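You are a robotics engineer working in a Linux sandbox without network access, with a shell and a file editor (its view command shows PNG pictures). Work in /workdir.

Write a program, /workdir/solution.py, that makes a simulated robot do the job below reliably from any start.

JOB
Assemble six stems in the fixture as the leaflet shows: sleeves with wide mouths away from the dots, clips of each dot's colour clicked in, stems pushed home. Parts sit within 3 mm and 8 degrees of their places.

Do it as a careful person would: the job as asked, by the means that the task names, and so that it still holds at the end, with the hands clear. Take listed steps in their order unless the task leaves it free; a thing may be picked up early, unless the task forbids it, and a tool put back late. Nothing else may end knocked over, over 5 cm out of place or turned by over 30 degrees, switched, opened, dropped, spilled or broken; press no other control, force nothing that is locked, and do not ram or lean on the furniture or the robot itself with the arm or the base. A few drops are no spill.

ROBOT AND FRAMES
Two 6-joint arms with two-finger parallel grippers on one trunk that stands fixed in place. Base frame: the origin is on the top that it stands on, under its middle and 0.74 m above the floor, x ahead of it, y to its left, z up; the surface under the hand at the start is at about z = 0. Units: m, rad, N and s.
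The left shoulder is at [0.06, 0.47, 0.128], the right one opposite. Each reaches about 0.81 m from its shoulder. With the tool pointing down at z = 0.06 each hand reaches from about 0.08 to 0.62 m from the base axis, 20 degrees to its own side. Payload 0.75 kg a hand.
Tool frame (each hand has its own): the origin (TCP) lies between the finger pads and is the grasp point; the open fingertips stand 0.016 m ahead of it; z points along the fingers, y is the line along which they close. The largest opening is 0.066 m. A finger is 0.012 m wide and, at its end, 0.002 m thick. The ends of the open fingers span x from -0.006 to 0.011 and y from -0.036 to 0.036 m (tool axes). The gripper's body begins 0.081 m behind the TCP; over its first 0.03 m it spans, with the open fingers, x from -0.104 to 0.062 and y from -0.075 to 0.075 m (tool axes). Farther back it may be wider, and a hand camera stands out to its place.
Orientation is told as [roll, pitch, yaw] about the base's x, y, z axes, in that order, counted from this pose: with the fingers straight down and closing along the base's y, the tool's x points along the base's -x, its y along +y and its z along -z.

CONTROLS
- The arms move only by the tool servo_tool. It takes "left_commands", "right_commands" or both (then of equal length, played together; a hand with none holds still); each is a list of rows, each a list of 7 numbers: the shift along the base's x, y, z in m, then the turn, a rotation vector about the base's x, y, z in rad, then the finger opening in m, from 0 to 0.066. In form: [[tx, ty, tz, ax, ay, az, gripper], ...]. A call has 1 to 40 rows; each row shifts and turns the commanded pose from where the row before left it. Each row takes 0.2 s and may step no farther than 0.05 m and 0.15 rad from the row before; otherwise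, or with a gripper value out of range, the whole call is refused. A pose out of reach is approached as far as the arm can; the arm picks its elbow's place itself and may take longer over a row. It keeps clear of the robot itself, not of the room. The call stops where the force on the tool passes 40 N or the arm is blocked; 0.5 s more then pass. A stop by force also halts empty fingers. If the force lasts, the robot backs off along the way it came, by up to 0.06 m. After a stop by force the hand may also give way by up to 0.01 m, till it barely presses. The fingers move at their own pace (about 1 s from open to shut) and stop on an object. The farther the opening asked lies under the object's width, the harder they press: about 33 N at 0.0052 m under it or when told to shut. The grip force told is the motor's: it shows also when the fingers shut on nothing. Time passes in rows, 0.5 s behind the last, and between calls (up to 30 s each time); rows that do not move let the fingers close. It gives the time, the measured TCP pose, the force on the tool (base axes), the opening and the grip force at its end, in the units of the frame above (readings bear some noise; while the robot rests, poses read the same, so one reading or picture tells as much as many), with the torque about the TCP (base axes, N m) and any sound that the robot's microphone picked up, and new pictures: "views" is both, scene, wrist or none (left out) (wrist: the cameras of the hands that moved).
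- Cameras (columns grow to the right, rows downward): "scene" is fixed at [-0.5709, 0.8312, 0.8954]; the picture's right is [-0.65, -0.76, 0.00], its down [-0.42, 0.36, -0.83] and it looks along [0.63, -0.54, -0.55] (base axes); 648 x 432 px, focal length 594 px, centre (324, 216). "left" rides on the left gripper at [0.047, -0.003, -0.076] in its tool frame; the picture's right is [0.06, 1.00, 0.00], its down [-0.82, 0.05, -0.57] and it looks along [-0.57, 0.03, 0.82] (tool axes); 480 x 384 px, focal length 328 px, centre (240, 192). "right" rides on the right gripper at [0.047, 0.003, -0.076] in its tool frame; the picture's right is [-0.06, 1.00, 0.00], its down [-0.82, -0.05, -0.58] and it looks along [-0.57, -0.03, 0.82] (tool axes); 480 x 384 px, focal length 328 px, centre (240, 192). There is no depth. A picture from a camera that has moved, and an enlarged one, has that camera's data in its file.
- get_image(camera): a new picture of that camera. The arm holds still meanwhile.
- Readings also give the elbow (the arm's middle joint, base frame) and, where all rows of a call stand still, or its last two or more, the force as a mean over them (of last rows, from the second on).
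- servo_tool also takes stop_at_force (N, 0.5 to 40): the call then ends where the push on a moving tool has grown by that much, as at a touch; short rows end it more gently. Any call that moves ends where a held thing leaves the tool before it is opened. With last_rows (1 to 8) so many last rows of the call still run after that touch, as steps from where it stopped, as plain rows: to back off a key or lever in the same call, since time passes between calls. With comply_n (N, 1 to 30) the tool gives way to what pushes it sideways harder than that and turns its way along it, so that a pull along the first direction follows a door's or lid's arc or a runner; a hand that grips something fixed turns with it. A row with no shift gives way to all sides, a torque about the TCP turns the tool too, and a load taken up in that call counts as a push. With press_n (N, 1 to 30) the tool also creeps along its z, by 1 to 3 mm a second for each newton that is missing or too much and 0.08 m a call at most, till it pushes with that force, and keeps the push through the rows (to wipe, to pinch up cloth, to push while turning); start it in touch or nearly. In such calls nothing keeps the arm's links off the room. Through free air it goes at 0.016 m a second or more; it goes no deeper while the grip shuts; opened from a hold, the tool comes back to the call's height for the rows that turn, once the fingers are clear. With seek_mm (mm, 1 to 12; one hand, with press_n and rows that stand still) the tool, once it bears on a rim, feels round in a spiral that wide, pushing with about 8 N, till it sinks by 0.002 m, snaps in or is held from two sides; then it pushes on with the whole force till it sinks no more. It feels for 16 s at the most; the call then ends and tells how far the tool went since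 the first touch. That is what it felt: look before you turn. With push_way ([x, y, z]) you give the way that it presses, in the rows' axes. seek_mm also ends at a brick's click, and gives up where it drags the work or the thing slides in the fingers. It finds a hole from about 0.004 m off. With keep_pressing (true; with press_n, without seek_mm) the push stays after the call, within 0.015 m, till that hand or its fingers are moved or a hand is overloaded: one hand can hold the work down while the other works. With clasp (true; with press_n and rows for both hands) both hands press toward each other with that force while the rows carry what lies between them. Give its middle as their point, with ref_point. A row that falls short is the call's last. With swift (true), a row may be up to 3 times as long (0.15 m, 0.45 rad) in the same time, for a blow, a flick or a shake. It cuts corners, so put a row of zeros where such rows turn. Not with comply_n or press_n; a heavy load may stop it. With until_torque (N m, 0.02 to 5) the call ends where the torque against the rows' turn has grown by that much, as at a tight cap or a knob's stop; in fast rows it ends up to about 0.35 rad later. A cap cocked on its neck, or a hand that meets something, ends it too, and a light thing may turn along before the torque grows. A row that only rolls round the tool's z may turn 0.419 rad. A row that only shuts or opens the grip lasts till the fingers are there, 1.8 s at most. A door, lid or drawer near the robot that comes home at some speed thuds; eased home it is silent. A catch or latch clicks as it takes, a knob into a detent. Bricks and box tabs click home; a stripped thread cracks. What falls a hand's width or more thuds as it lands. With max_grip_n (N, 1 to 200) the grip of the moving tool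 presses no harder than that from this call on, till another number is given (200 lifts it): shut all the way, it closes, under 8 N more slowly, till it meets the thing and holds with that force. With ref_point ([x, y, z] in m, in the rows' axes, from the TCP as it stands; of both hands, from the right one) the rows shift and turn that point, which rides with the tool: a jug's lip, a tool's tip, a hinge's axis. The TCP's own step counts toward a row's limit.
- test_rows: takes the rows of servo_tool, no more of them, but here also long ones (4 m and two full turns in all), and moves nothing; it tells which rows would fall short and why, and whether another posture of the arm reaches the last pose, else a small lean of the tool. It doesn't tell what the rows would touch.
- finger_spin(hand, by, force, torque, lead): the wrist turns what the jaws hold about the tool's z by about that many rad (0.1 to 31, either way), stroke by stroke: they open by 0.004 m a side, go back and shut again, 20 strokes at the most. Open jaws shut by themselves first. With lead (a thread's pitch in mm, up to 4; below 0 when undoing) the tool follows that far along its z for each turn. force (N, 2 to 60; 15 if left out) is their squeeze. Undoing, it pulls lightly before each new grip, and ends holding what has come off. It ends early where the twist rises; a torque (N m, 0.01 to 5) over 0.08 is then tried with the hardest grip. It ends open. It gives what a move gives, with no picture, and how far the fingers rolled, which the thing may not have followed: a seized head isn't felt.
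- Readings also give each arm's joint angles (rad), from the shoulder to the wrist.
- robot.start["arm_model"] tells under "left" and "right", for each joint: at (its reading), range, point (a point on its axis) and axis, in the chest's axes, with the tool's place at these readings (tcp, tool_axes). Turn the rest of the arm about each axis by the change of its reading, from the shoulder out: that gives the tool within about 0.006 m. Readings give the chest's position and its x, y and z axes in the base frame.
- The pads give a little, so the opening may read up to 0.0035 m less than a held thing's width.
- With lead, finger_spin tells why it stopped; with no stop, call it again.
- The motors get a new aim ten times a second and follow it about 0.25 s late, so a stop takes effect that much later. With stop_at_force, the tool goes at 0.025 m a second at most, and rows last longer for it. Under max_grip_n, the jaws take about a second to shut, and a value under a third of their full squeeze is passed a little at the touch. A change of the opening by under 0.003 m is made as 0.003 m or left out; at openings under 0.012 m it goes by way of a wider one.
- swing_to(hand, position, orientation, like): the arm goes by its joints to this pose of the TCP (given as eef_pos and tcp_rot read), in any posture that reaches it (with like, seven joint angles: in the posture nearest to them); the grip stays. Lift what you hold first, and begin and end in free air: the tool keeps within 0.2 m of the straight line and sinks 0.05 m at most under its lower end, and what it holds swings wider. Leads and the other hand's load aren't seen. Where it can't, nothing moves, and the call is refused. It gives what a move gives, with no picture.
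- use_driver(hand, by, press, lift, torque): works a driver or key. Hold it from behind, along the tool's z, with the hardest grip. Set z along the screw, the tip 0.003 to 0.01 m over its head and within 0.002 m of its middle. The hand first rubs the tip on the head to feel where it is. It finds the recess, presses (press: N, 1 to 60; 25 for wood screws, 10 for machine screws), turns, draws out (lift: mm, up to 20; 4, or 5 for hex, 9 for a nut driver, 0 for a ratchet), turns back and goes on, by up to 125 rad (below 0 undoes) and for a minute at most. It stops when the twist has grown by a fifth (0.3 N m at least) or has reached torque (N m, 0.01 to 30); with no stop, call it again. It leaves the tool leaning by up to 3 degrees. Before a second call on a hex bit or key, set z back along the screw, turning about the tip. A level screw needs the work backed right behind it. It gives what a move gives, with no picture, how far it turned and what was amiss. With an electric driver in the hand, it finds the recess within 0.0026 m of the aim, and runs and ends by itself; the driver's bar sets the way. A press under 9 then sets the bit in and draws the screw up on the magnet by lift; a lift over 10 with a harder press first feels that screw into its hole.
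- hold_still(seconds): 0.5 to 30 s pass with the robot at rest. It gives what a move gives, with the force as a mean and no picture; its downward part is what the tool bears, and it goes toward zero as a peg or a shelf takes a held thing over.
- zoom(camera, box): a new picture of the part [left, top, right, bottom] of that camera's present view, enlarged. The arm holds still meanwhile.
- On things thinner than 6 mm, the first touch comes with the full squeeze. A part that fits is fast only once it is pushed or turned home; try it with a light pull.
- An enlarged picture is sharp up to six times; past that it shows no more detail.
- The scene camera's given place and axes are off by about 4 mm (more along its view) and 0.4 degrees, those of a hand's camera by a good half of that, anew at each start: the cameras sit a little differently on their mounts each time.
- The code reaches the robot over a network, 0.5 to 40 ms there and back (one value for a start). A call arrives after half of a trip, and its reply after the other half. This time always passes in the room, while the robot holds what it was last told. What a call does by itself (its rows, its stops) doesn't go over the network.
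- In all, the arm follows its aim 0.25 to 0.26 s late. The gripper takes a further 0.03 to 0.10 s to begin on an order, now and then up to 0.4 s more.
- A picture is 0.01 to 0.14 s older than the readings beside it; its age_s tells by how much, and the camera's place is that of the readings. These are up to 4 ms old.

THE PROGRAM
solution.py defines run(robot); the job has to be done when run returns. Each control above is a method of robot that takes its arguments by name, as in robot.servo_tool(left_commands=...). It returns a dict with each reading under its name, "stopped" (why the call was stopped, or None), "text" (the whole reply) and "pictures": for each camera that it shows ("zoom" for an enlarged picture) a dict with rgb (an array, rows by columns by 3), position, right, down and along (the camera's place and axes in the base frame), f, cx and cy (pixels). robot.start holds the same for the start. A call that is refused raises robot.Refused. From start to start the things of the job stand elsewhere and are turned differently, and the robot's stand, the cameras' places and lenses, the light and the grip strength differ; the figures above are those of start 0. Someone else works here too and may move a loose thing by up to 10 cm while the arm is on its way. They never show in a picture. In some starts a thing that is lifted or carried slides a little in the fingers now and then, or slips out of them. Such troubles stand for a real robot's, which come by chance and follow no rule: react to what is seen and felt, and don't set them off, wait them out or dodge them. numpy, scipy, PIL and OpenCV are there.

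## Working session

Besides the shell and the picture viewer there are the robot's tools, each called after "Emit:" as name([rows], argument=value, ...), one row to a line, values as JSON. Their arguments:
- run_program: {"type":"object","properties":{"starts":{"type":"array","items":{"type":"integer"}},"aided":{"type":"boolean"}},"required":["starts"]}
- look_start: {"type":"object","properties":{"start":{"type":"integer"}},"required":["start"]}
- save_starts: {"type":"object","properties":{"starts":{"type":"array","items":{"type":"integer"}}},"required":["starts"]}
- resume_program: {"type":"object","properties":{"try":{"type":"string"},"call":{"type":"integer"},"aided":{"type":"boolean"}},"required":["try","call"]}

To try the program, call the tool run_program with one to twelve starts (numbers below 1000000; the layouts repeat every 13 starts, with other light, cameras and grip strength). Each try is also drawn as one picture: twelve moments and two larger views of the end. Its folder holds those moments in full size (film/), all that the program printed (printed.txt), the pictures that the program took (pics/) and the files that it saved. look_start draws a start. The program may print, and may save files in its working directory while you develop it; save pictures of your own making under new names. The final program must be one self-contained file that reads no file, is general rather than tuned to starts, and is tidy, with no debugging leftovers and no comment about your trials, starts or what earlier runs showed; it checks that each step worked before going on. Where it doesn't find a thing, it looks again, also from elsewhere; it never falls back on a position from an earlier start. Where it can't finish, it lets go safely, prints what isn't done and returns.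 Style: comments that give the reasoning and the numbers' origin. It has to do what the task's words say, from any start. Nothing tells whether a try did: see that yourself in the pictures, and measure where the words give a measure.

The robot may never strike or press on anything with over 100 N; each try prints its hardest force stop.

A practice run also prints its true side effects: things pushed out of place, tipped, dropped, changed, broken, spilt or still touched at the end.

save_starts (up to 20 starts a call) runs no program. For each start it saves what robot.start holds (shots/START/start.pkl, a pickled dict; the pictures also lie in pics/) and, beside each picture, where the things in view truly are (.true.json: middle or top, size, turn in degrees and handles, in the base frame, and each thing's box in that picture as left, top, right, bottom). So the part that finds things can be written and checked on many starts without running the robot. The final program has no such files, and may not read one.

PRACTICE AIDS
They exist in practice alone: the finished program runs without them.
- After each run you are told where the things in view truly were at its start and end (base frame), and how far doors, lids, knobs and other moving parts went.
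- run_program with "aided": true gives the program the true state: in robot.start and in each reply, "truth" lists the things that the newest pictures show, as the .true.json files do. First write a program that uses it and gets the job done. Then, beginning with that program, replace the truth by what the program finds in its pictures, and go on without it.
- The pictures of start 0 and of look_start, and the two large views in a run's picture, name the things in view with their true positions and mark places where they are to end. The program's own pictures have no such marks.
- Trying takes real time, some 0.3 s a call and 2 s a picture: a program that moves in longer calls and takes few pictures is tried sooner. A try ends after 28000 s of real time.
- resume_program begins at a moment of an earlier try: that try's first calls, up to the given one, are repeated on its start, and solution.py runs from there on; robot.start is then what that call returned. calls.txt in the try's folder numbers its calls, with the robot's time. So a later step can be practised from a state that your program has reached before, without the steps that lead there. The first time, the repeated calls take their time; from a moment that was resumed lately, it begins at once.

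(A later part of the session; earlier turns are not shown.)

```bash
cd /workdir; wc -l dev/p*.py; cat dev/mk.sh; cat tmp/ed.py; cat dev/p1*.py
```

```text
   179 dev/p1_geom.py
   246 dev/p2_vision.py
   162 dev/p3_shapes.py
   371 dev/p4_arm.py
   334 dev/p5_plan.py
   726 dev/p6_job.py
    69 dev/parts.py
  2087 total
#!/bin/bash
cd /workdir; cat dev/p1_geom.py dev/p2_vision.py dev/p3_shapes.py dev/p4_arm.py dev/p5_plan.py dev/p6_job.py $(for f in "$@"; do echo dev/$f.py; done) > solution.py; python3 -m py_compile solution.py
def sub(f,a,b):
    f='/workdir/dev/'+{1:'p1_geom',2:'p2_vision',3:'p3_shapes',4:'p4_arm',5:'p5_plan',6:'p6_job'}.get(f,f)+'.py'
    s=open(f).read(); assert s.count(a)==1,(f,a,s.count(a)); open(f,'w').write(s.replace(a,b))
def between(f,a,b,new):
    f='/workdir/dev/'+{1:'p1_geom',2:'p2_vision',3:'p3_shapes',4:'p4_arm',5:'p5_plan',6:'p6_job'}.get(f,f)+'.py'
    s=open(f).read(); assert s.count(a)==1,(f,a,s.count(a)); i=s.index(a); j=s.index(b,i) if b else len(s); open(f,'w').write(s[:i]+new+s[j:])
"""Assembles six stems in their fixture: a sleeve into each cradle, a clip of the dot's colour
into the sleeve's pocket, and a stem through both.

The arms are soft, and their readings are off by more than the parts' play, so the hand cameras
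guide all of it. Edge models of the things are matched to the pictures, and a Kalman filter turns
each match into a better idea of where the hand is. Every step is checked, by sight, by the width
of the grip or by ear, and is done again if it has failed."""

from collections import namedtuple
from contextlib import suppress
from itertools import product

import cv2
import numpy as np
from scipy.linalg import block_diag
from scipy.spatial.transform import Rotation

# ----------------------------------------------------------------------------- poses
# Lengths are in mm throughout; only the calls to the robot use metres. A pose is a
# 4 x 4 matrix, a twist is [shift in mm, rotation vector in rad].

DEG = np.pi / 180
DOWN = np.diag([-1.0, 1.0, -1.0])       # the tool's axes at roll = pitch = yaw = 0


def pose(R=None, p=(0, 0, 0)):
    T = np.eye(4)
    T[:3, 3] = p
    if R is not None:
        T[:3, :3] = R
    return T


def shift(x=0.0, y=0.0, z=0.0):
    return pose(None, (x, y, z))


def turn(x=0.0, y=0.0, z=0.0):
    return pose(cv2.Rodrigues(np.array([x, y, z], float))[0])


def inv(T):
    return pose(T[:3, :3].T, -T[:3, :3].T @ T[:3, 3])


def apply(T, points):
    return np.asarray(points, float) @ T[:3, :3].T + T[:3, 3]


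def rotvec(T):
    return Rotation.from_matrix(T[:3, :3]).as_rotvec()


def twist(T):
    return np.r_[T[:3, 3], rotvec(T)]


def untwist(d):
    return shift(*d[:3]) @ turn(*d[3:])


def gap(A, B):
    """The twist in the base's axes that takes pose A to pose B."""
    return np.r_[B[:3, 3] - A[:3, 3], rotvec(B @ inv(A))]


def nudge(T, d):
    """Pose T moved by a twist in the base's axes."""
    return pose(turn(*d[3:])[:3, :3] @ T[:3, :3], T[:3, 3] + d[:3])


def heading(T):
    return np.arctan2(T[1, 0], T[0, 0])


def level(T, z=None):
    """Pose T laid flat, optionally at height z."""
    return shift(T[0, 3], T[1, 3], T[2, 3] if z is None else z) @ turn(z=heading(T))


def spread(x, y, z, roll, pitch, yaw):
    """Standard deviations of a pose along and about its own axes, from mm and degrees."""
    return np.array([x, y, z, roll * DEG, pitch * DEG, yaw * DEG])


def near(seen, wanted, limits):
    return seen is not None and bool((np.abs(twist(inv(wanted) @ seen)) < limits).all())


def norm(v):
    return float(np.linalg.norm(v))


def axes_pose(axes, p):
    U, _, V = np.linalg.svd(np.array(axes, float).T)    # the readings are rounded
    return pose(U @ V, p)


# ----------------------------------------------------------------------------- shapes

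class Shape:
    """A rigid thing as the edges that show in a picture and the solids that hide them."""

    def __init__(self, colour=None, solid=0.0):
        self.colour = colour
        self.core = np.outer(np.linspace(-solid, solid, 30 if solid else 0), (1, 0, 0))     # points inside it
        self.faces = []                     # flat sides: the normal, and points with their shades
        self.marks = np.zeros((0, 6))       # points on sharp edges, with their tangents
        self.boxes = np.zeros((0, 2, 3))
        self.tubes = []                     # round bodies about x: x0, r0, x1, r1, points

    def line(self, a, b, count):
        a, b = np.array(a, float), np.array(b, float)
        points = a + np.outer((np.arange(count) + 0.5) / count, b - a)
        self._add(points, np.tile((b - a) / norm(b - a), (count, 1)))

    def chain(self, corners, counts):
        for i, count in enumerate(counts):
            self.line(corners[i], corners[(i + 1) % len(corners)], count)

    def arc(self, centre, u, v, radius, count, start=-180, end=180):
        a = (start + (end - start) * (np.arange(count)[:, None] + 0.5) / count) * DEG
        self._add(centre + radius * (np.cos(a) * u + np.sin(a) * v), np.cos(a) * v - np.sin(a) * u)

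    def ring(self, x, radius, count, half=180):
        """A circle about x, or the part of it within `half` degrees of the top."""
        self.arc(np.array([x, 0, 0]), np.array([0, 0, 1]), np.array([0, 1, 0]), radius, count, -half, half)

    def box(self, a, b):
        self.boxes = np.vstack([self.boxes, [[np.minimum(a, b), np.maximum(a, b)]]])

    def tube(self, x0, r0, x1, r1, count):
        self.tubes.append((x0, r0, x1, r1, count))

    def face(self, normal, *grids):
        """Each grid is lists of x, y and z, and the logarithm of its brightness there."""
        self.faces.append((np.array(normal), np.array([(*p, shade) for *axes, shade in grids for p in product(*axes)])))

    def _add(self, points, tangents):
        self.marks = np.vstack([self.marks, np.hstack([points, tangents])])

    def all_edges(self, eye):
        """The sharp edges and the outlines of the round bodies as seen from the eye."""
        rows = [self.marks]
        for x0, r0, x1, r1, count in self.tubes:
            slope = (r1 - r0) / (x1 - x0)
            cosine = (r0 + slope * (eye[0] - x0)) / np.hypot(eye[1], eye[2])
            t = (np.arange(count)[:, None] + 0.5) / max(count, 1)
            for side in (-1, 1):
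                a = np.arctan2(eye[2], eye[1]) + side * np.arccos(np.clip(cosine, -1, 1))
                along = np.array([1, slope * np.cos(a), slope * np.sin(a)])
                first = np.array([x0, r0 * np.cos(a), r0 * np.sin(a)])
                rows.append(np.hstack([first + t * (x1 - x0) * along, np.tile(along / norm(along), (count, 1))]))
        return np.vstack(rows)

    def edges(self, eye):
        rows = self.all_edges(eye)
        return rows[~self.hides(rows[:, :3], eye)]

    def hides(self, points, eye, margin=-0.3):
        """Which points a solid hides from the eye. Solids are grown by the margin: shrunk a
        little so as not to hide their own edges, grown to keep clear of another thing's."""
        way = eye - points
        way[np.abs(way) < 1e-6] = 1e-6
        hidden = np.zeros(len(points), bool)
        if len(self.boxes):
            a = (self.boxes[:, 0] - margin - points[:, None]) / way[:, None]
            b = (self.boxes[:, 1] + margin - points[:, None]) / way[:, None]
            enters, leaves = np.minimum(a, b).max(2), np.maximum(a, b).min(2)
            hidden = ((leaves > enters) & (leaves > 0)).any(1)
        for x0, r0, x1, r1, _ in self.tubes:
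            a = (min(x0, x1) - margin - points[:, 0]) / way[:, 0]
            b = (max(x0, x1) + margin - points[:, 0]) / way[:, 0]
            enters, leaves = np.maximum(np.minimum(a, b), 0), np.maximum(a, b)
            closest = -(points[:, 1:] * way[:, 1:]).sum(1) / (way[:, 1:] ** 2).sum(1)
            across = points[:, 1:] + np.clip(closest, enters, leaves)[:, None] * way[:, 1:]
            hidden |= (leaves > enters) & (np.hypot(*across.T) < min(r0, r1) + margin)
        return hidden
```

```bash
cd /workdir; cat dev/p5*.py
```

```text
# ----------------------------------------------------------------------------- planning

CRUISE = 90.0       # fingertips in transit: 30 mm over the filled fixture, for load and sag
OWN_SIDE = 590.0    # the table's half width; a wall or other furniture stands beyond
FAR_SIDE = 320.0    # the other arm waits beyond this

# The outside of the hand is a cross: the fingers' rail, a bracket ahead and the camera behind.
BODY = np.array([(x, y, z) for x in (-30, 25) for y in (-75, -38, 0, 38, 75) for z in (-90, -115)]
                + [(x, y, z) for x, z in ((-108, -105), (-108, -150), (-70, -105), (58, -97)) for y in (-24, 24)]
                + [(x, y, z) for x in (-30, 30) for y in (-35, 35) for z in (-180, -235)], float)


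class Kind(namedtuple("Kind", "name shape length width rests opening gripped depth spots ends pitches spare_spots slants")):
    """The size is that of a part's patch of colour, `rests` are the poses in which it can lie on
    a floor (upright first), `gripped` is what the fingers read on it. They take it at one of the
    `spots` along it, their lowest corner `depth` under its axis, at one of the `pitches`. Just
    to move it, any of the `spare_spots` and `slants` (roll and skew, either way) will do."""

    def fits(self, width):
        return abs(width - self.gripped) < 2


# The hand's pose is in the part's `frame`. Only a square grasp serves for fitting.
Grasp = namedtuple("Grasp", "cost hand opening square")
NO_GRASP = Grasp(np.inf, None, None, False)


def rests(*poses):
    return [shift(z=height) @ turn(z=yaw * DEG) @ turn(roll * DEG, pitch * DEG) for height, roll, pitch, yaw in poses]


# A sleeve is taken between its lugs. It can also lie on a lug, or on its pocket.
SLEEVE = Kind("sleeve", sleeve_shape(), 96, 20,
              rests((SLEEVE_AXIS, 0, 0, 0), (SLEEVE_AXIS, 180, 0, 0),
                    *((z, s * roll, 0, 0) for z, roll in ((13.2, 42), (17, 90), (13.2, 138)) for s in (-1, 1))),
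              42, 28.1, 6.0, (1.6,), (0, 180), (0, -8, 8, -16, 16, -23, 23, -30, 30), (1.6, -34, 41),
              ((0, 0), (10, 0), (18, 0), (36, 0), (45, 0), (0, 25), (10, 25)))
# A clip is taken as low as the pocket's rails allow. It can lie on any of its sides.
CLIPS = {colour: Kind(colour + " clip", clip_shape(colour), 16, 10,
                      rests((CLIP_MIDDLE, 0, 0, 0), (4, 180, 0, 0), (5.4, 90, 0, 0), (5.4, -90, 0, 0), (8.5, 0, -90, 0), (8.5, 0, 90, 0)),
                      24, 10.3, 2.0, (0,), (0, 180), SLEEVE.pitches, (0,), ((0, 0), (10, 0), (20, 0), (0, 90)))
         for colour in ("red", "green", "blue")}
# A stem is taken behind its middle, leaning back, so that the camera sees the tip ahead.
STEM = Kind("stem", stem_shape(), 210, 7, rests((STEM_AXIS, 0, 0, 0)),
            26, 8.0, 4.0, (-50, -30, -12), (0,), (-12, -18, -9, -6, -24), (-12, -55, 35, 85), ((0, 0), (10, 0), (20, 0)))

# The normals of the flats that the pads line up with: every 45 degrees round a part, and its ends.
FLATS = np.array([(0, np.cos(a), np.sin(a)) for a in np.arange(8) * 45 * DEG] + [(1, 0, 0), (-1, 0, 0)])


class Part:
    """A part rests on a level floor at this height, or, if that is None, is perched anyhow."""

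    def __init__(self, kind, place, floor=None, score=1.0):
        self.kind, self.floor, self.score = kind, floor, score
        self.handled, self.looks = False, 0
        self.put(place)

    def put(self, place):
        self.rest = max(self.kind.rests, key=lambda rest: round(rest[2, :3] @ place[2, :3], 6))
        self.ground = level(place @ inv(self.rest), self.floor)
        self.pose = place if self.floor is None else self.ground @ self.rest
        # Grasps are planned in a level frame at its middle, but follow a long perched part's slant.
        self.frame = pose(self.ground[:3, :3], self.pose[:3, 3])
        if self.floor is None and not self.small and place[2, 2] > np.cos(35 * DEG):
            self.rest, self.frame = self.kind.rests[0], place

    @property
    def upright(self):
        return self.rest is self.kind.rests[0]

    @property
    def small(self):
        return self.kind.length < 30

    @property
    def block(self):
        half = np.array([self.kind.length / 2 + 3, 0.7 * self.kind.width, 0.65 * self.kind.width])
        return self.pose, -half, half


def fingers(opening):
    """Points on the outside of the fingers, in the hand's frame."""
    outline = ((-5, 1.8, 0), (5, 1.8, 0), (-9, 4, -12), (7, 7, -12), (10, 13, -25), (14, 21, -44), (-23, 5, -50))
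    return np.array([(x, s * (opening / 2 + y), z) for x, y, z in outline for s in (-1, 1)])


def clearance(points, blocks):
    """How far each point is from the nearest of these blocks: (pose, low corner, high corner)."""
    gaps = [np.full(len(points), np.inf)]
    for place, low, high in blocks:
        p = apply(inv(place), points)
        gaps.append(np.maximum(low - p, p - high).max(1))
    return np.min(gaps, 0)


def raised(hand, z):
    """The hand drawn back along its fingers up to this height."""
    return hand @ shift(z=max(z - hand[2, 3], 0) / hand[2, 2])


def grasp_pose(spot, end, pitch, depth, roll=0):
    """The hand in the part's frame. The fingertips are 10 mm wide, so a corner dips with
    pitch; they are set so that the slanting pads stay centred on the spot."""
    slant = np.sin(pitch * DEG)
    return (shift(spot) @ turn(x=roll * DEG) @ turn(z=end * DEG)
            @ hand_pose(-(2 + 1.5 * depth) * slant, 0, 5 * abs(slant) - depth, 0, pitch * DEG))


def pinched(held):
    """Where a part ends up in the hand's frame once the pads have closed on it."""
    flat = FLATS[np.argmax(FLATS @ held[1, :3])]
    axis = np.cross(flat, held[1, :3])
    spot = shift(inv(held)[0, 3])
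    held = held @ spot @ turn(*axis * np.arcsin(norm(axis)) / (norm(axis) + 1e-9))
    return shift(y=-held[1, 3]) @ held @ inv(spot)


def landing(kind, held):
    """The most upright rest in which a part held like this can be laid down with level
    jaws (off slanting ones it rolls), and with the hand's body off the table."""
    def merit(rest):
        hand = rest @ inv(held)
        return rest[2, 2] - 10 * max(abs(hand[2, 1]) - 0.3, 0) - max(10 - apply(hand, BODY)[:, 2].min(), 0) / 5
    return max(kind.rests, key=merit)


def makeshifts(kind):
    """Grasps that will do to move a part: anywhere along it, slanting, or shallow."""
    grasps = []
    slants = {(a * roll, b * skew) for roll, skew in kind.slants for a, b in product((-1, 1), repeat=2)}
    for spot, end, pitch, (roll, skew), loss in product(kind.spare_spots, (0, 180), (0, -15, 15, -30, 28, -45),
                                                        sorted(slants), (0, 0.1, 0.2, 0.3, 0.37)):
        # Slanting pads lever a clip about more readily than a long part.
        cost = abs(spot) / 25 + abs(pitch) / 12 + abs(roll) / (3 if kind.length < 30 else 6) + abs(skew) / 8 + 20 * loss
        # Rolled, the lower finger is in the way of going deep, the more so the wider they open.
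        grasps.append(Grasp(cost, grasp_pose(spot, end + skew, pitch, kind.depth - loss * kind.width, roll),
                            (kind.gripped + 8 if roll else kind.opening) + min(abs(skew) / 3, 9), False))
    return grasps


def lug_grasps(part):
    """Far behind an arm's swing a sleeve is reached only with the hand nearly level, and then no
    finger gets under it. But the pair of lugs on its near side can be pinched lengthwise."""
    lugs = apply(inv(part.frame) @ part.pose, [(19.25, side * 14.5, 0) for side in (-1, 1)])
    return [Grasp(2 - pitch / 8 + abs(skew) / 3, hand_pose(x, y, z - 2, (skew - np.sign(y) * 90) * DEG, pitch * DEG), 24, False)
            for (x, y, z), pitch, skew in product(lugs, (-42, -48, -54, -58), (0, -12, 12))
            if part.kind is SLEEVE and abs(y) > 9 and z > -1]


def rightings(part):
    """Grasps after which a tumbled part can be laid down more upright than it is."""
    if part.small:
        # The hand's body lets it pitch from -52 to 38 degrees: just a quarter turn. The
        # clip's closed sides are a better hold than its ends.
        hands = [turn(z=end * DEG) @ hand_pose(pitch=pitch * DEG) @ shift(z=-1.2) for end in range(0, 360, 90) for pitch in (-52, 38)]
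        grasps = [Grasp(2 * abs(hand[:3, 1] @ part.rest[:3, 0]), hand, 28, False) for hand in hands]
    else:
        # From 33 degrees the pads turn a sleeve on to its next flat.
        grasps = [Grasp(abs(pitch) / 12, grasp_pose(1.6, end, pitch, 2, roll), 36, False)
                  for end in (0, 180) for pitch in (0, -15, 15) for roll in (-33, 33)]
    return [grasp for grasp in grasps
            if landing(part.kind, pinched(inv(part.frame @ grasp.hand) @ part.pose))[2, 2] > part.rest[2, 2] + 0.1]


class Planner:
    """Chooses grasps, viewpoints and routes that the arms can reach without touching anything."""

    def __init__(self, arms):
        self.arms = arms
        # Upright cylinders in the base frame (centre, radius, top): the mast, which leans back,
        # and the arms' feet, with the margin that the controls keep round them, and turrets.
        self.columns = [((x, 0), radius, top) for x, radius, top in ((-10, 50, 65), (-10, 34, 135), (-25, 30, 250), (-70, 50, 2000))]
        self.columns += [(arm.pivots[0, :2], radius, top) for arm in arms for radius, top in ((116, 76), (55, 170))]
        self.room = []                      # blocks: the leaflet and the wall
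        self.bench, self.rack = [], []      # the fixture and the clips' rack, where the fingers work
        self.loose = []                     # parts seen lying about

    def distances(self, arm, points, bench=True):
        """How far each of these points in the world is from the nearest fixed thing."""
        p, outwards = apply(inv(arm.base), points), points[:, 1] * np.sign(arm.pivots[0, 1])
        gaps = [OWN_SIDE - outwards, FAR_SIDE + outwards, clearance(points, self.room + (self.bench + self.rack if bench else []))]
        gaps += [np.maximum(np.hypot(*(p[:, :2] - centre).T) - radius, p[:, 2] - top) for centre, radius, top in self.columns]
        return np.min(gaps, 0)

    def neighbours(self, part):
        return self.bench + self.rack + [other.block for other in self.loose if other is not part]

    def strain(self, arm, hand, q, load=(), working=False):
        """A cost for one pose: 0 if easy, growing near obstacles and the ends of the joints'
        ranges, infinite if unsafe. `load` holds points of a carried part in the hand's frame."""
        if q is None or not SWING[0] < q[0] < SWING[1] or not 0.5 < q[2] < 2.8 or abs(q[5]) > 2.93 or arm.cramped(q):
            return np.inf
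        body, tips = apply(hand, BODY), apply(hand, np.vstack([fingers(44), *load]))
        room = min(self.distances(arm, body).min(), body[:, 2].min() - 4,
                   clearance(body, [part.block for part in self.loose]).min(),
                   self.distances(arm, tips, not working).min(),
                   (self.distances(arm, arm.forearm(q)) - GIRTH).min())
        if room < 6:
            return np.inf
        return (max(0, 25 - room) / 5 + 60 * max(0, q[0] - SWING[1] + 0.06) + 35 * max(0, 1.0 - q[2]) ** 2
                + 5 * max(0, abs(q[5]) - 2.6))

    def cost(self, arm, hands, working=True):
        """The worst strain among these poses. What has failed before had better be done otherwise."""
        worst = 0.0
        for hand in hands:
            failures = sum(near(hand, bad, spread(40, 40, 100, 5, 5, 15)) for bad in arm.bad_poses)
            worst = max(worst, self.strain(arm, hand, arm.joints_for(hand), working=working) + 3 * failures)
            if worst == np.inf:
                break
        return worst

    def easiest(self, arm, hands):
        """The first of these poses that is easy, else the least hard."""
        return min(hands, key=lambda hand: max(self.cost(arm, [hand]), 3))

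    def above(self, arm, hand):
        """Where the approach to this pose begins. That is at cruising height, but lower
        where the arm would be at full stretch or would lean back against the wall."""
        heights = [z for z in (55, 72, CRUISE) if z > hand[2, 3] + 28] or [max(hand[2, 3], CRUISE)]
        costs = [self.cost(arm, [raised(hand, z)], False) + (CRUISE - z) / 12 for z in heights]
        return raised(hand, heights[np.argmin(costs)])

    def way_out(self, arm):
        """Above the hand; an arm at full stretch has to draw in a little to get there."""
        over = self.above(arm, arm.hand)
        inward = (apply(arm.base, arm.pivots[0]) - over[:3, 3]) * (1, 1, 0)
        return over if arm.joints_for(over) is not None else shift(*inward / 20) @ over

    def approach(self, arm, hand):
        """The cost of coming down to this pose."""
        if self.cost(arm, [hand]) == np.inf:
            return np.inf
        over = self.above(arm, hand)
        return self.cost(arm, [hand, over]) + (CRUISE - over[2, 3]) / 12

    def holds(self, kind, places):
        """For each arm, the square grasps with which it can hold a part at all these places and
        see its front end (25 of the 30 degrees in view), each with what it costs more than its best."""
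        holds = {}
        for arm in self.arms:
            grasps = []
            for spot, end, pitch in product(kind.spots, kind.ends, kind.pitches):
                hand = grasp_pose(spot, end, pitch, kind.depth)
                tip = apply(inv(hand @ arm.mount), (kind.length / 2 * np.cos(end * DEG), 0, 0))
                if tip[1] < tip[2] * np.tan(25 * DEG):
                    cost = (abs(pitch - kind.pitches[0]) + abs(spot - kind.spots[0])) / 8
                    grasps.append(Grasp(cost + self.cost(arm, [place @ hand for place in places]), hand, kind.opening, True))
            least = min(grasp.cost for grasp in grasps)
            holds[arm] = [grasp._replace(cost=grasp.cost - least) for grasp in grasps if grasp.cost < np.inf]
        return holds

    def grasp(self, part, grasps, limit=np.inf):
        """The best of these grasps (listed by arm) for a part as it lies, and its arm."""
        best, chosen = NO_GRASP, None
        for grasp, arm in sorted(((grasp, arm) for arm in grasps for grasp in grasps[arm]), key=lambda pair: pair[0].cost):
            if grasp.cost >= min(best.cost, limit):
                break
            hand = part.frame @ grasp.hand
            # The fingers come down wide open, so that the camera sees past them, until 30 mm short.
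            tips = apply(hand, np.vstack([fingers(opening) - (0, 0, back) for opening, back in ((grasp.opening, 0), (grasp.opening, 12), (66, 30))]))
            if part.floor is None or (tips[:, 2].min() > part.floor - 1 and clearance(tips, self.neighbours(part)).min() > 1.8):
                cost = grasp.cost + self.approach(arm, hand)
                if cost < min(best.cost, limit):
                    best, chosen = grasp._replace(cost=cost), arm
        return best, chosen

    def useful_grasp(self, part, holds, limit):
        """One of the holds for an upright part, else a grasp that rights it."""
        if part.upright:
            return self.grasp(part, holds, limit)
        return self.grasp(part, dict.fromkeys(self.arms, rightings(part) if part.floor is not None else []), limit + 3)

    def handy_spot(self, arm, holds):
        """The arm's load as it would lie in the nearest free place where it can be put down and
        (unless `holds` is None) taken up again with ease. None if there is none."""
        kind = arm.load.kind
        rest = landing(kind, arm.held)
        here = level(arm.hand @ arm.held @ inv(rest), 0)
        outline = list(product(np.linspace(-0.55, 0.55, 12) * kind.length, (-kind.width, 0, kind.width), [0]))
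        moves = product(range(-420, 421, 35), range(-420, 421, 35), range(-150, 181, 30))
        for x, y, yaw in sorted(moves, key=lambda move: np.hypot(move[0], move[1]) + abs(move[2])):
            part = Part(kind, shift(x, y) @ here @ turn(z=yaw * DEG) @ rest, 0)
            points, hand = apply(part.frame, outline), part.pose @ inv(arm.held)
            if (min(self.distances(arm, points).min(), clearance(points, self.neighbours(part)).min()) > 20
                    and clearance(apply(hand, fingers(kind.opening)), self.neighbours(part)).min() > 5
                    and apply(inv(arm.base), points)[:, 0].min() > 0 and self.approach(arm, hand) < 6
                    and (holds is None or self.useful_grasp(part, holds, 3)[1])):
                return part
        return None

    def viewpoint(self, arm, point, distance, yaws=range(0, 360, 30)):
        """A hand pose from which the camera looks at this point, as steeply as may be, or None."""
        best = (np.inf, None)
        for pitch in (15, 0, -15):
            for yaw in yaws:
                hand = hand_pose(0, 0, 0, yaw * DEG, pitch * DEG)
                hand = shift(*(point - apply(hand @ arm.mount, (0, 0, distance)))) @ hand
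                q = arm.joints_for(hand)
                cost = self.strain(arm, hand, q)
                if cost < np.inf:
                    best = min(best, (cost + (15 - pitch) / 10 + norm(q - arm.q) / 2, hand), key=lambda item: item[0])
        return best[1]

    def route(self, arm, goal):
        """Hand poses that lead to a goal in free air: up if need be, then straight across if
        that is free, else by way of one pose in the open in front of the arm's base."""
        load = []
        if arm.load:
            kind = arm.load.kind
            ends = product(np.linspace(-0.53, 0.53, 7) * kind.length, (-0.7 * kind.width, 0.7 * kind.width), [-0.6 * kind.width])
            load = [apply(arm.held, list(ends))]
        start = arm.hand
        if start[2, 3] < 50 or self.strain(arm, start, arm.q, load) == np.inf:
            start = self.way_out(arm)

        def free(a, b, leeway=0):
            return all(q is not None and (self.strain(arm, hand, q, load) < np.inf or norm(gap(hand, goal)[:3]) < 1
                                          or norm(gap(hand, a)[:3]) < leeway) for hand, q in arm.along(a, b))

        if free(start, goal):
            return [start, goal]
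        inward = -np.sign(arm.pivots[0, 1])
        vias = [arm.base @ shift(*arm.pivots[0, :2]) @ turn(z=inward * swing * DEG) @ hand_pose(radius, 0, z, yaw * DEG)
                for swing, radius, z, yaw in product((15, 35, 55, 70), (260, 340, 420), (CRUISE, 180), range(-150, 151, 50))]
        vias.sort(key=lambda via: sum(norm(d[:3]) + 60 * norm(d[3:]) for d in (gap(start, via), gap(via, goal))))
        # Out of a tight spot the first 100 mm can't be free, but they lead towards the open.
        for leeway, via in product((0, 100), vias):
            if self.strain(arm, via, arm.joints_for(via), load) < np.inf and free(start, via, leeway) and free(via, goal):
                return [start, via, goal]
        raise Mishap(f"the {arm.side} arm finds no free way")
```

```bash
cd /workdir; sed -n 1,380p dev/p6_job.py
```

```text
# ----------------------------------------------------------------------------- the job

UP = np.array([0, 0, 1.0])
EXACT = np.zeros(6)
HOME = 32.7         # a stem's middle along its sleeve when its collar meets the wide mouth
BORE_PLAY = 2.5     # the bore is this much wider than the stem all round, so the stem lies low
CLIP_SEAT = 12.2    # a clip's middle over the sleeve's axis once it has clicked in,
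CLIP_PROUD = 1.2    # and how much higher it lies on the catches before that
TILT = 6 * DEG      # lifts a sleeve's narrow end 10 mm over its wide one, clear of the posts
TRIES = 12          # at each step
SEARCHES = 8        # of the whole table, in all


def read_dots(picture, fixture):
    """By bay, the colours of the dots that show if the fixture has this pose in the camera."""
    disc = np.array([(x, y, 0) for x in (-4, 0, 4) for y in (-4, 0, 4)])
    return {number: colour for number, colour in product(range(6), CLIPS)
            if picture.share(colour, apply(fixture, disc + (bay_x(number), DOT_Y, PLATE))) > 0.85}


def fork_upright(picture, stem):
    """Whether both prongs' ends show, and the slot between them, for this pose in the camera."""
    ends = [picture.share("orange", apply(stem, [(-106.8, side * y, z) for y in (4.3, 5.1, 5.9) for z in (-3, -1.5, 0)]))
            for side in (-1, 1)]
    slot = picture.share("orange", apply(stem, [(-108, y, z) for y in (-1, 0, 1) for z in (-4.5, -3.5)]))
    return min(ends) - slot > 0.25


class Bay:
    def __init__(self, number):
        self.number, self.x = number, bay_x(number)
        # The sleeve's narrow end, and with it the clip's roller, points to the dot.
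        self.seat = shift(self.x, 0, SEAT) @ turn(z=-90 * DEG)
        self.colour = None
        self.sleeve = self.clip = self.stem = None      # the poses of the parts that are in it
        self.clicked = self.home = self.checked = False
        self.rolls, self.rolling = 0, None              # how often its stem has been rolled, and which way

    @property
    def pocket(self):
        """Where a clip lies before it is pressed in."""
        return self.sleeve @ shift(POCKET, 0, CLIP_SEAT + CLIP_PROUD)

    def contents(self):
        return [(kind.shape, place) for kind, place in ((SLEEVE, self.sleeve), (CLIPS.get(self.colour), self.clip), (STEM, self.stem))
                if place is not None]

    def lacks(self):
        """The steps that are still to do here."""
        steps = {"sleeve": self.sleeve is not None, "clip": self.clicked, "stem": self.home, "last check": self.checked}
        return [step for step, done in steps.items() if not done]


class Job:
    def __init__(self, robot):
        self.arms = [Arm(robot, "right"), Arm(robot, "left")]
        self.plan = Planner(self.arms)
        self.bays = [Bay(number) for number in range(6)]
        self.busy = self.arms[0]            # the one arm that is not parked
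        self.holds = {}                     # by a kind's name, the grasps that will fit the next one
        self.searches = 0

    # ---- getting about

    def park(self, arm):
        arm.opening = 66.0
        self.move(arm, arm.base @ hand_pose(400, np.sign(arm.pivots[0, 1]) * 430, 200))

    def move(self, arm, goal):
        """Up, across and down."""
        for hand in self.plan.route(arm, goal):
            error = gap(arm.hand, hand)
            if norm(error[:3]) > 8 or norm(error[3:]) > 3 * DEG:
                arm.go(hand)

    def travel(self, arm, goal):
        if self.busy is not arm:
            self.park(self.busy)
        self.busy = arm
        self.move(arm, goal)

    def view(self, arm, point, distance, **options):
        """A picture of this point, or None if this arm can't get one."""
        hand = self.plan.viewpoint(arm, np.array(point, float), distance, **options)
        if hand is None:
            return None
        arm.opening = 66.0
        try:
            self.travel(arm, hand)
        except (Mishap, arm.robot.Refused):
            return None
        return arm.picture()

    def blockers(self, arm, x=0.0, reach=1.5 * PITCH, but=None):
        """The load, and the parts in the bays within reach of x, but for the one at that pose."""
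        things = [(shape, place) for bay in self.bays if abs(bay.x - x) < reach for shape, place in bay.contents() if place is not but]
        return things + ([(arm.load.kind.shape, arm.hand @ arm.held)] if arm.load else [])

    def see_fixture(self, arm, picture):
        return arm.locate(picture, FIXTURE, [np.eye(4)], EXACT, self.blockers(arm, reach=np.inf)) is not None

    def see_fitted(self, arm, picture, kind, guesses, loose, but):
        blockers = self.blockers(arm, guesses[0][0, 3], but=but) + [(FIXTURE, np.eye(4))]
        return arm.locate(picture, kind.shape, guesses, loose, blockers)

    def resee_sleeve(self, arm, picture, bay, loose):
        place = self.see_fitted(arm, picture, SLEEVE, [bay.sleeve], loose, bay.sleeve)
        if place is not None:
            bay.sleeve = place

    # ---- finding things

    def spots(self, arm):
        """Points that, seen from 380 mm, cover this arm's half of the table."""
        side = np.sign(arm.pivots[0, 1])
        return [apply(arm.base, (x, side * y, 0))
                for x, y in ((310, 200), (530, 260), (530, 440), (290, 420), (70, 250), (110, 70))]

    def fixture_at(self, arm, picture, patch):
        """The pose of the fixture that shows as this patch, or None. Its edges fit nearly as well
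        the other way round, which the dots rule out, or one bay off, so that is tried too."""
        def merit(sighting):
            return sighting.merit * (len(read_dots(picture, sighting.in_camera)) >= 3)

        best = max((arm.sight(picture, FIXTURE, level(patch, 0) @ turn(z=end), spread(10, 10, 0, 0, 0, 5))
                    for end in (0, np.pi)), key=merit)
        best = max((arm.sight(picture, FIXTURE, level(best.pose) @ shift(x), spread(5, 5, 0, 0, 0, 1))
                    for x in (-PITCH, 0, PITCH)), key=merit)
        return level(best.pose) if best.score > 0.5 and merit(best) else None

    def find_fixture(self):
        """The arm that finds the fixture, and its pose. Both arms have to reach it, so begin between them."""
        for arm in self.arms:
            for point in [(330, 0, 0), (270, 0, 0), (390, 0, 0)] + self.spots(arm):
                picture = self.view(arm, point, 380)
                for patch in picture.patches(arm.camera, "grey", 295, 165, PLATE)[:2] if picture else []:
                    place = self.fixture_at(arm, picture, patch)
                    if place is not None:
                        return arm, place
        raise Mishap("the fixture is nowhere to be seen")

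    def calibrate(self, arm):
        """Show the filter the fixture from several sides, and read the dots meanwhile."""
        facing, seen = -np.sign(arm.pivots[0, 1]), 0
        for x, distance, yaw in ((0, 330, 90), (-40, 250, 30), (40, 210, 75), (-80, 220, -15)):
            picture = self.view(arm, (x, -facing * 30, BEAM), distance, yaws=facing * (yaw + np.array([0, 15])))
            if picture and self.see_fixture(arm, picture):
                seen += 1
                for number, colour in read_dots(picture, inv(arm.camera)).items():
                    self.bays[number].colour = colour
        if seen < 2:
            raise Mishap(f"the {arm.side} camera does not make out the fixture")

    def find_leaflet(self, arm):
        """It stands right behind the fixture, and the wall 40 mm behind its top. Until it is
        found, all of that strip counts as taken."""
        picture = self.view(arm, (230, 0, 60), 480, yaws=(-30, -15, 0, 15, 30))
        place = picture and arm.locate(picture, LEAFLET, [shift(175)], spread(8, 25, 0.5, 0.2, 0.5, 3))
        if place is not None:
            self.plan.room[0] = (place @ turn(y=30 * DEG), (0, -210, 0), (250, 210, 304))

    def identify(self, arm, picture, part, loose, habit=1.05):
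        """The best sighting of a part near its pose, any way round and in any rest; on the rail
        it can only be upright. Where two fit about equally, it is taken to be upright, and by
        the factor `habit` to lie as it was believed to."""
        blockers = self.blockers(arm, part.pose[0, 3]) + [(FIXTURE, np.eye(4))] if part.floor is None else []
        rests = part.kind.rests[:1] if part.floor == RAIL else part.kind.rests
        sightings = [(arm.sight(picture, part.kind.shape, part.ground @ turn(z=end * DEG), loose, blockers, rest),
                      (1.1 if rest is rests[0] else 1) * (habit if rest is part.rest and not end else 1))
                     for rest in rests for end in range(0, 360, 90 if part.small else 180)]
        return max(sightings, key=lambda pair: pair[0].merit * pair[1])[0]

    def see_rack(self, arm, picture, point):
        """The rack's pose, if it shows clearly under this point. It is light and may get shoved."""
        for patch in picture.patches(arm.camera, "wood", 230, 50, BOARD):
            if (np.abs(apply(inv(patch), point)[:2]) < (140, 45)).all():
                rack = arm.sight(picture, RACK, level(patch, 0), spread(15, 4, 0, 0, 0, 2))
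                if rack.score > 0.7 and rack.whole > 0.5:
                    self.plan.rack = [(rack.pose, *box) for box in RACK.boxes]
                    return rack.pose
        return None

    def clip_at(self, arm, picture, kind, patch):
        """The clip that shows as this patch. Its size tells little of its height, so it lies
        where the line of sight meets the rail, the board, the fixture's plate or the table."""
        eye = arm.camera[:3, 3]
        rail, board, plate, table = (Part(kind, shift(*(eye - patch[:3, 3]) * floor / (eye[2] - patch[2, 3])) @ patch, floor)
                                     for floor in (RAIL, BOARD, PLATE, 0))
        if clearance(level(plate.pose, 0)[None, :3, 3], self.plan.bench[:1]) < 0:
            return plate
        ring = [(15 * np.cos(a), 15 * np.sin(a), -3) for a in np.arange(16) * np.pi / 8]
        wood = picture.share("wood", apply(inv(arm.camera) @ rail.pose, ring))
        rack = self.see_rack(arm, picture, rail.pose[:3, 3]) if wood else None
        if rack is None:
            return rail if wood > 0.5 else table
        return next((part for part, outline in ((rail, (115, 5.5)), (board, (116, 26)))
                     if (np.abs((inv(rack) @ part.pose)[:2, 3]) < outline).all()), table)

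    def scan(self, arm, picture, kinds):
        """Add the parts of these kinds that lie about in this picture to the list."""
        plan = self.plan
        for kind in kinds:
            for patch in picture.patches(arm.camera, kind.shape.colour, kind.length, kind.width, kind.rests[0][2, 3])[:8]:
                part = Part(kind, patch, 0)
                if part.small:
                    part = self.clip_at(arm, picture, kind, patch)
                middle = level(part.pose, 5)[None, :3, 3]
                # All that can lie flat on the fixture is a clip beside the cradles, and a dot is none.
                dots = [(shift(bay.x, DOT_Y), (-10, -10, 0), (10, 10, PLATE)) for bay in self.bays if bay.colour in (None, kind.shape.colour)]
                barred = plan.bench[1:2] + dots if part.floor == PLATE else plan.bench[:1]
                if min(plan.distances(arm, middle, False), clearance(middle, barred)) < 0:
                    continue
                best = self.identify(arm, arm.picture(part.pose[:3, 3]) if part.small else picture, part,
                                     spread(2 + kind.length / 30, 3, 0.3, 0.5, 0.3, 1 + 200 / kind.length))
                found = Part(kind, best.pose, part.floor, best.score * best.whole)
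                same = [other for other in plan.loose if other.kind is kind and
                        (np.abs(apply(inv(other.frame), found.pose[:3, 3])[:2]) < (kind.length * 0.7 + 8, 20)).all()]
                if best.score > ENOUGH and best.whole > 0.6 and all(other.score < found.score for other in same):
                    plan.loose = [other for other in plan.loose if other not in same] + [found]

    def survey(self, arm):
        for point in self.spots(arm):
            picture = self.view(arm, point, 380)
            if picture:
                self.scan(arm, picture, [SLEEVE, STEM, *CLIPS.values()])

    def look_for(self, arm, kind, point):
        picture = self.view(arm, point, 300)
        if picture:
            self.scan(arm, picture, [kind])

    def find_lost(self, arm, kind, place):
        """Look for a part that has left the fingers at this pose. Unless it turns up on the
        table, it may have come to rest on the fixture below, at any of its levels."""
        known = len(self.plan.loose)
        self.look_for(arm, kind, place[:3, 3] * (1, 1, 0))
        if len(self.plan.loose) > known or clearance(level(place, 0)[None, :3, 3], self.plan.bench[:1])[0] > kind.length / 2:
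            return
        picture = self.view(arm, level(place, SEAT)[:3, 3], 220)
        if picture and self.see_fixture(arm, picture):
            best = max((self.identify(arm, picture, Part(kind, level(place, z) @ kind.rests[0]), spread(10, 10, 4, 10, 6, 8))
                        for z in (PLATE, BEAM, POSTS, SEAT + SLEEVE_AXIS)), key=lambda sighting: sighting.merit)
            if best.score > ENOUGH:
                self.plan.loose.append(Part(kind, best.pose))

    def search(self, kind):
        """Look the table over again until a part of this kind turns up, each time from
        other viewpoints."""
        self.searches += 1
        if self.searches > SEARCHES:
            raise Mishap(f"no {kind.name} is to be found")
        offset, distance = ((0, 340), (70, 270), (-70, 270))[self.searches % 3]
        for arm in sorted(self.arms, key=lambda arm: arm is not self.busy):
            for point in self.spots(arm) + [np.array([0, DOT_Y, PLATE])]:
                picture = self.view(arm, point + (offset, offset / 2, 0), distance)
                if picture:
                    self.scan(arm, picture, [kind])
                if any(part.kind is kind for part in self.plan.loose):
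                    return

    def prepare(self):
        for arm in self.arms:
            self.park(arm)
        for arm in self.arms:
            if not (arm.find_mount() or self.view(arm, self.spots(arm)[0], 300) and arm.find_mount()):
                raise Mishap(f"the {arm.side} camera does not make out its fingers")
        first, fixture = self.find_fixture()
        self.plan.bench = [(np.eye(4), (-150, -100, -20), (150, 68, PLATE - 0.5)), (np.eye(4), (-141, -58, 0), (141, 58, POSTS + 2))]
        self.plan.room = [(shift(165) @ turn(y=30 * DEG), (0, -260, 0), (250, 260, 304)),
                          (shift(365), (0, -2000, 0), (500, 2000, 2000))]
        for arm in self.arms:
            arm.anchor(inv(fixture), spread(25, 25, 0, 0, 0, 4) if arm is first else spread(4, 4, 0, 0, 0, 1))
        for arm in sorted(self.arms, key=lambda arm: arm is not first):
            arm.base = first.base
            self.calibrate(arm)
            if arm is first:
                self.find_leaflet(arm)
            self.survey(arm)
        if not all(bay.colour for bay in self.bays):
            raise Mishap("the colours of the dots can't be read")

    # ---- taking a part

    def choose(self, kind):
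        """A part of this kind, and the grasp and arm to fit it with, or else to move it. First
        come those that are perched or have tumbled, or lie close to the fixture, which is the
        more in the way the fuller it gets; then the awkward ones, since the near bays leave more choice."""
        plan, options = self.plan, []
        for part in [part for part in plan.loose if part.kind is kind]:
            grasp, arm = plan.useful_grasp(part, self.holds[kind.name], 8)
            urgency = 200 * (part.floor is None) + 100 * (not part.upright) + 50 * part.handled + 30 * (abs(part.pose[1, 3]) < 170)
            options.append((urgency + (grasp.cost if arm else -1), part, grasp, arm))
        for _, part, grasp, arm in sorted(options, key=lambda option: -option[0]):
            if arm is None:
                grasp, arm = plan.grasp(part, dict.fromkeys(self.arms, makeshifts(kind) + lug_grasps(part)))
            if arm:
                return part, grasp, arm
            plan.loose.remove(part)
        return None

    def pick(self, part, grasp, arm):
        """One try at taking a part. It is looked at twice on the way down, as it may have been moved."""
        planned, rest, arm.opening = part.frame, part.rest, 66.0
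        self.travel(arm, self.plan.above(arm, planned @ grasp.hand))
        # How far it may be off in height, roll and pitch. A clip's size tells little of its height.
        tilts = (0.3, 0.5, 0.3) if part.floor is not None else (0.3, 8, 8) if part.small else (2, 8, 4)
        for first in (True, False):
            picture = arm.picture(part.pose[:3, 3] if part.small else None)
            if first:
                # Among the fixture's many edges a wrong way round fits more easily by chance. And
                # two viewpoints that disagree must not send the hand to and fro for ever.
                habit = (2 if part.floor is None else 1.05) + 0.2 * part.looks
                part.looks += 1
                place = arm.believe(self.identify(arm, picture, part, spread(7, 7, *tilts, 4 + 4 * part.small), habit))
            else:
                place = arm.believe(arm.sight(picture, part.kind.shape, part.frame, spread(2, 2, *tilts, 2), (), inv(part.frame) @ part.pose))
            if place is None:
                self.plan.loose.remove(part)
                arm.bad_poses.append(arm.hand)
                return self.find_lost(arm, part.kind, part.pose)
            part.put(place)
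            if (part.rest is not rest or not near(part.frame, planned, spread(15, 15, 15, 8, 8, 8))
                    or self.plan.cost(arm, [part.frame @ grasp.hand]) == np.inf):
                return None         # to be planned anew
            if first:
                arm.go(part.frame @ grasp.hand @ shift(z=-30))
        self.close_on(part, grasp, arm)

    def close_on(self, part, grasp, arm):
        kind, hand = part.kind, part.frame @ grasp.hand
        part.score = 0          # it may get shoved now, so any later sighting of it is better
        arm.opening = grasp.opening
        for back in (16, 9):
            if not arm.resting:
                arm.go(hand @ shift(z=-back), 8)
        # A thin rod's picture tells little about its height, so the table is felt for instead.
        feeling = kind is STEM and part.floor == 0
        if not arm.settle(hand @ shift(z=-9), (3, 6) if feeling else (1.5, 3)):
            raise Mishap(f"something is in the way to the {kind.name}")
        if feeling:
            arm.feel(hand[:3, 2], 20)
            part.pose = shift(z=apply(arm.hand, fingers(grasp.opening))[:, 2].min() - 0.3) @ part.pose
        else:
            arm.go(hand, 8)
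            arm.settle(hand, (1.5, 1.2))
            # A slanting finger may meet the table early; that will do for a thick part.
            if arm.hand[2, 3] - hand[2, 3] > kind.width / 4:
                raise Mishap(f"the fingers don't get down beside the {kind.name}")
        # A clip weighs next to nothing. Should it slip under the full squeeze, it would shoot off the table.
        arm.grip(0, 8 if part.small else 200)
        if not (kind.fits(arm.width) if grasp.square else arm.holding):
            arm.grip(grasp.opening)
            raise Mishap(f"the fingers did not close on the {kind.name}")
        self.plan.loose.remove(part)
        arm.take(part, pinched(inv(arm.hand) @ part.pose), grasp)
        arm.go(shift(z=16) @ arm.hand, 15)
        arm.go(self.plan.above(arm, hand), 25)

    def put_down(self, arm, holds):
        """Lay the load where it can be taken with one of these holds, if any are given."""
        part = self.plan.handy_spot(arm, holds)
        if part is None:
            raise Mishap(f"there is no room to put the {arm.load.kind.name} down")
        hand = part.pose @ inv(arm.held)
        self.travel(arm, self.plan.above(arm, hand))
        arm.go(hand @ shift(z=-20), 25)
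        arm.check_grip()
        self.lower(arm, shift(z=0.5) @ hand)
        self.let_go(arm, 30)
        part.handled = True
        self.plan.loose.append(part)

    def lower(self, arm, hand):
        arm.go(shift(z=8) @ hand, 8)
        arm.go(shift(z=3) @ hand, 4)
        arm.settle(hand, (6, 1), 3)

    def fetch(self, kind, places):
```

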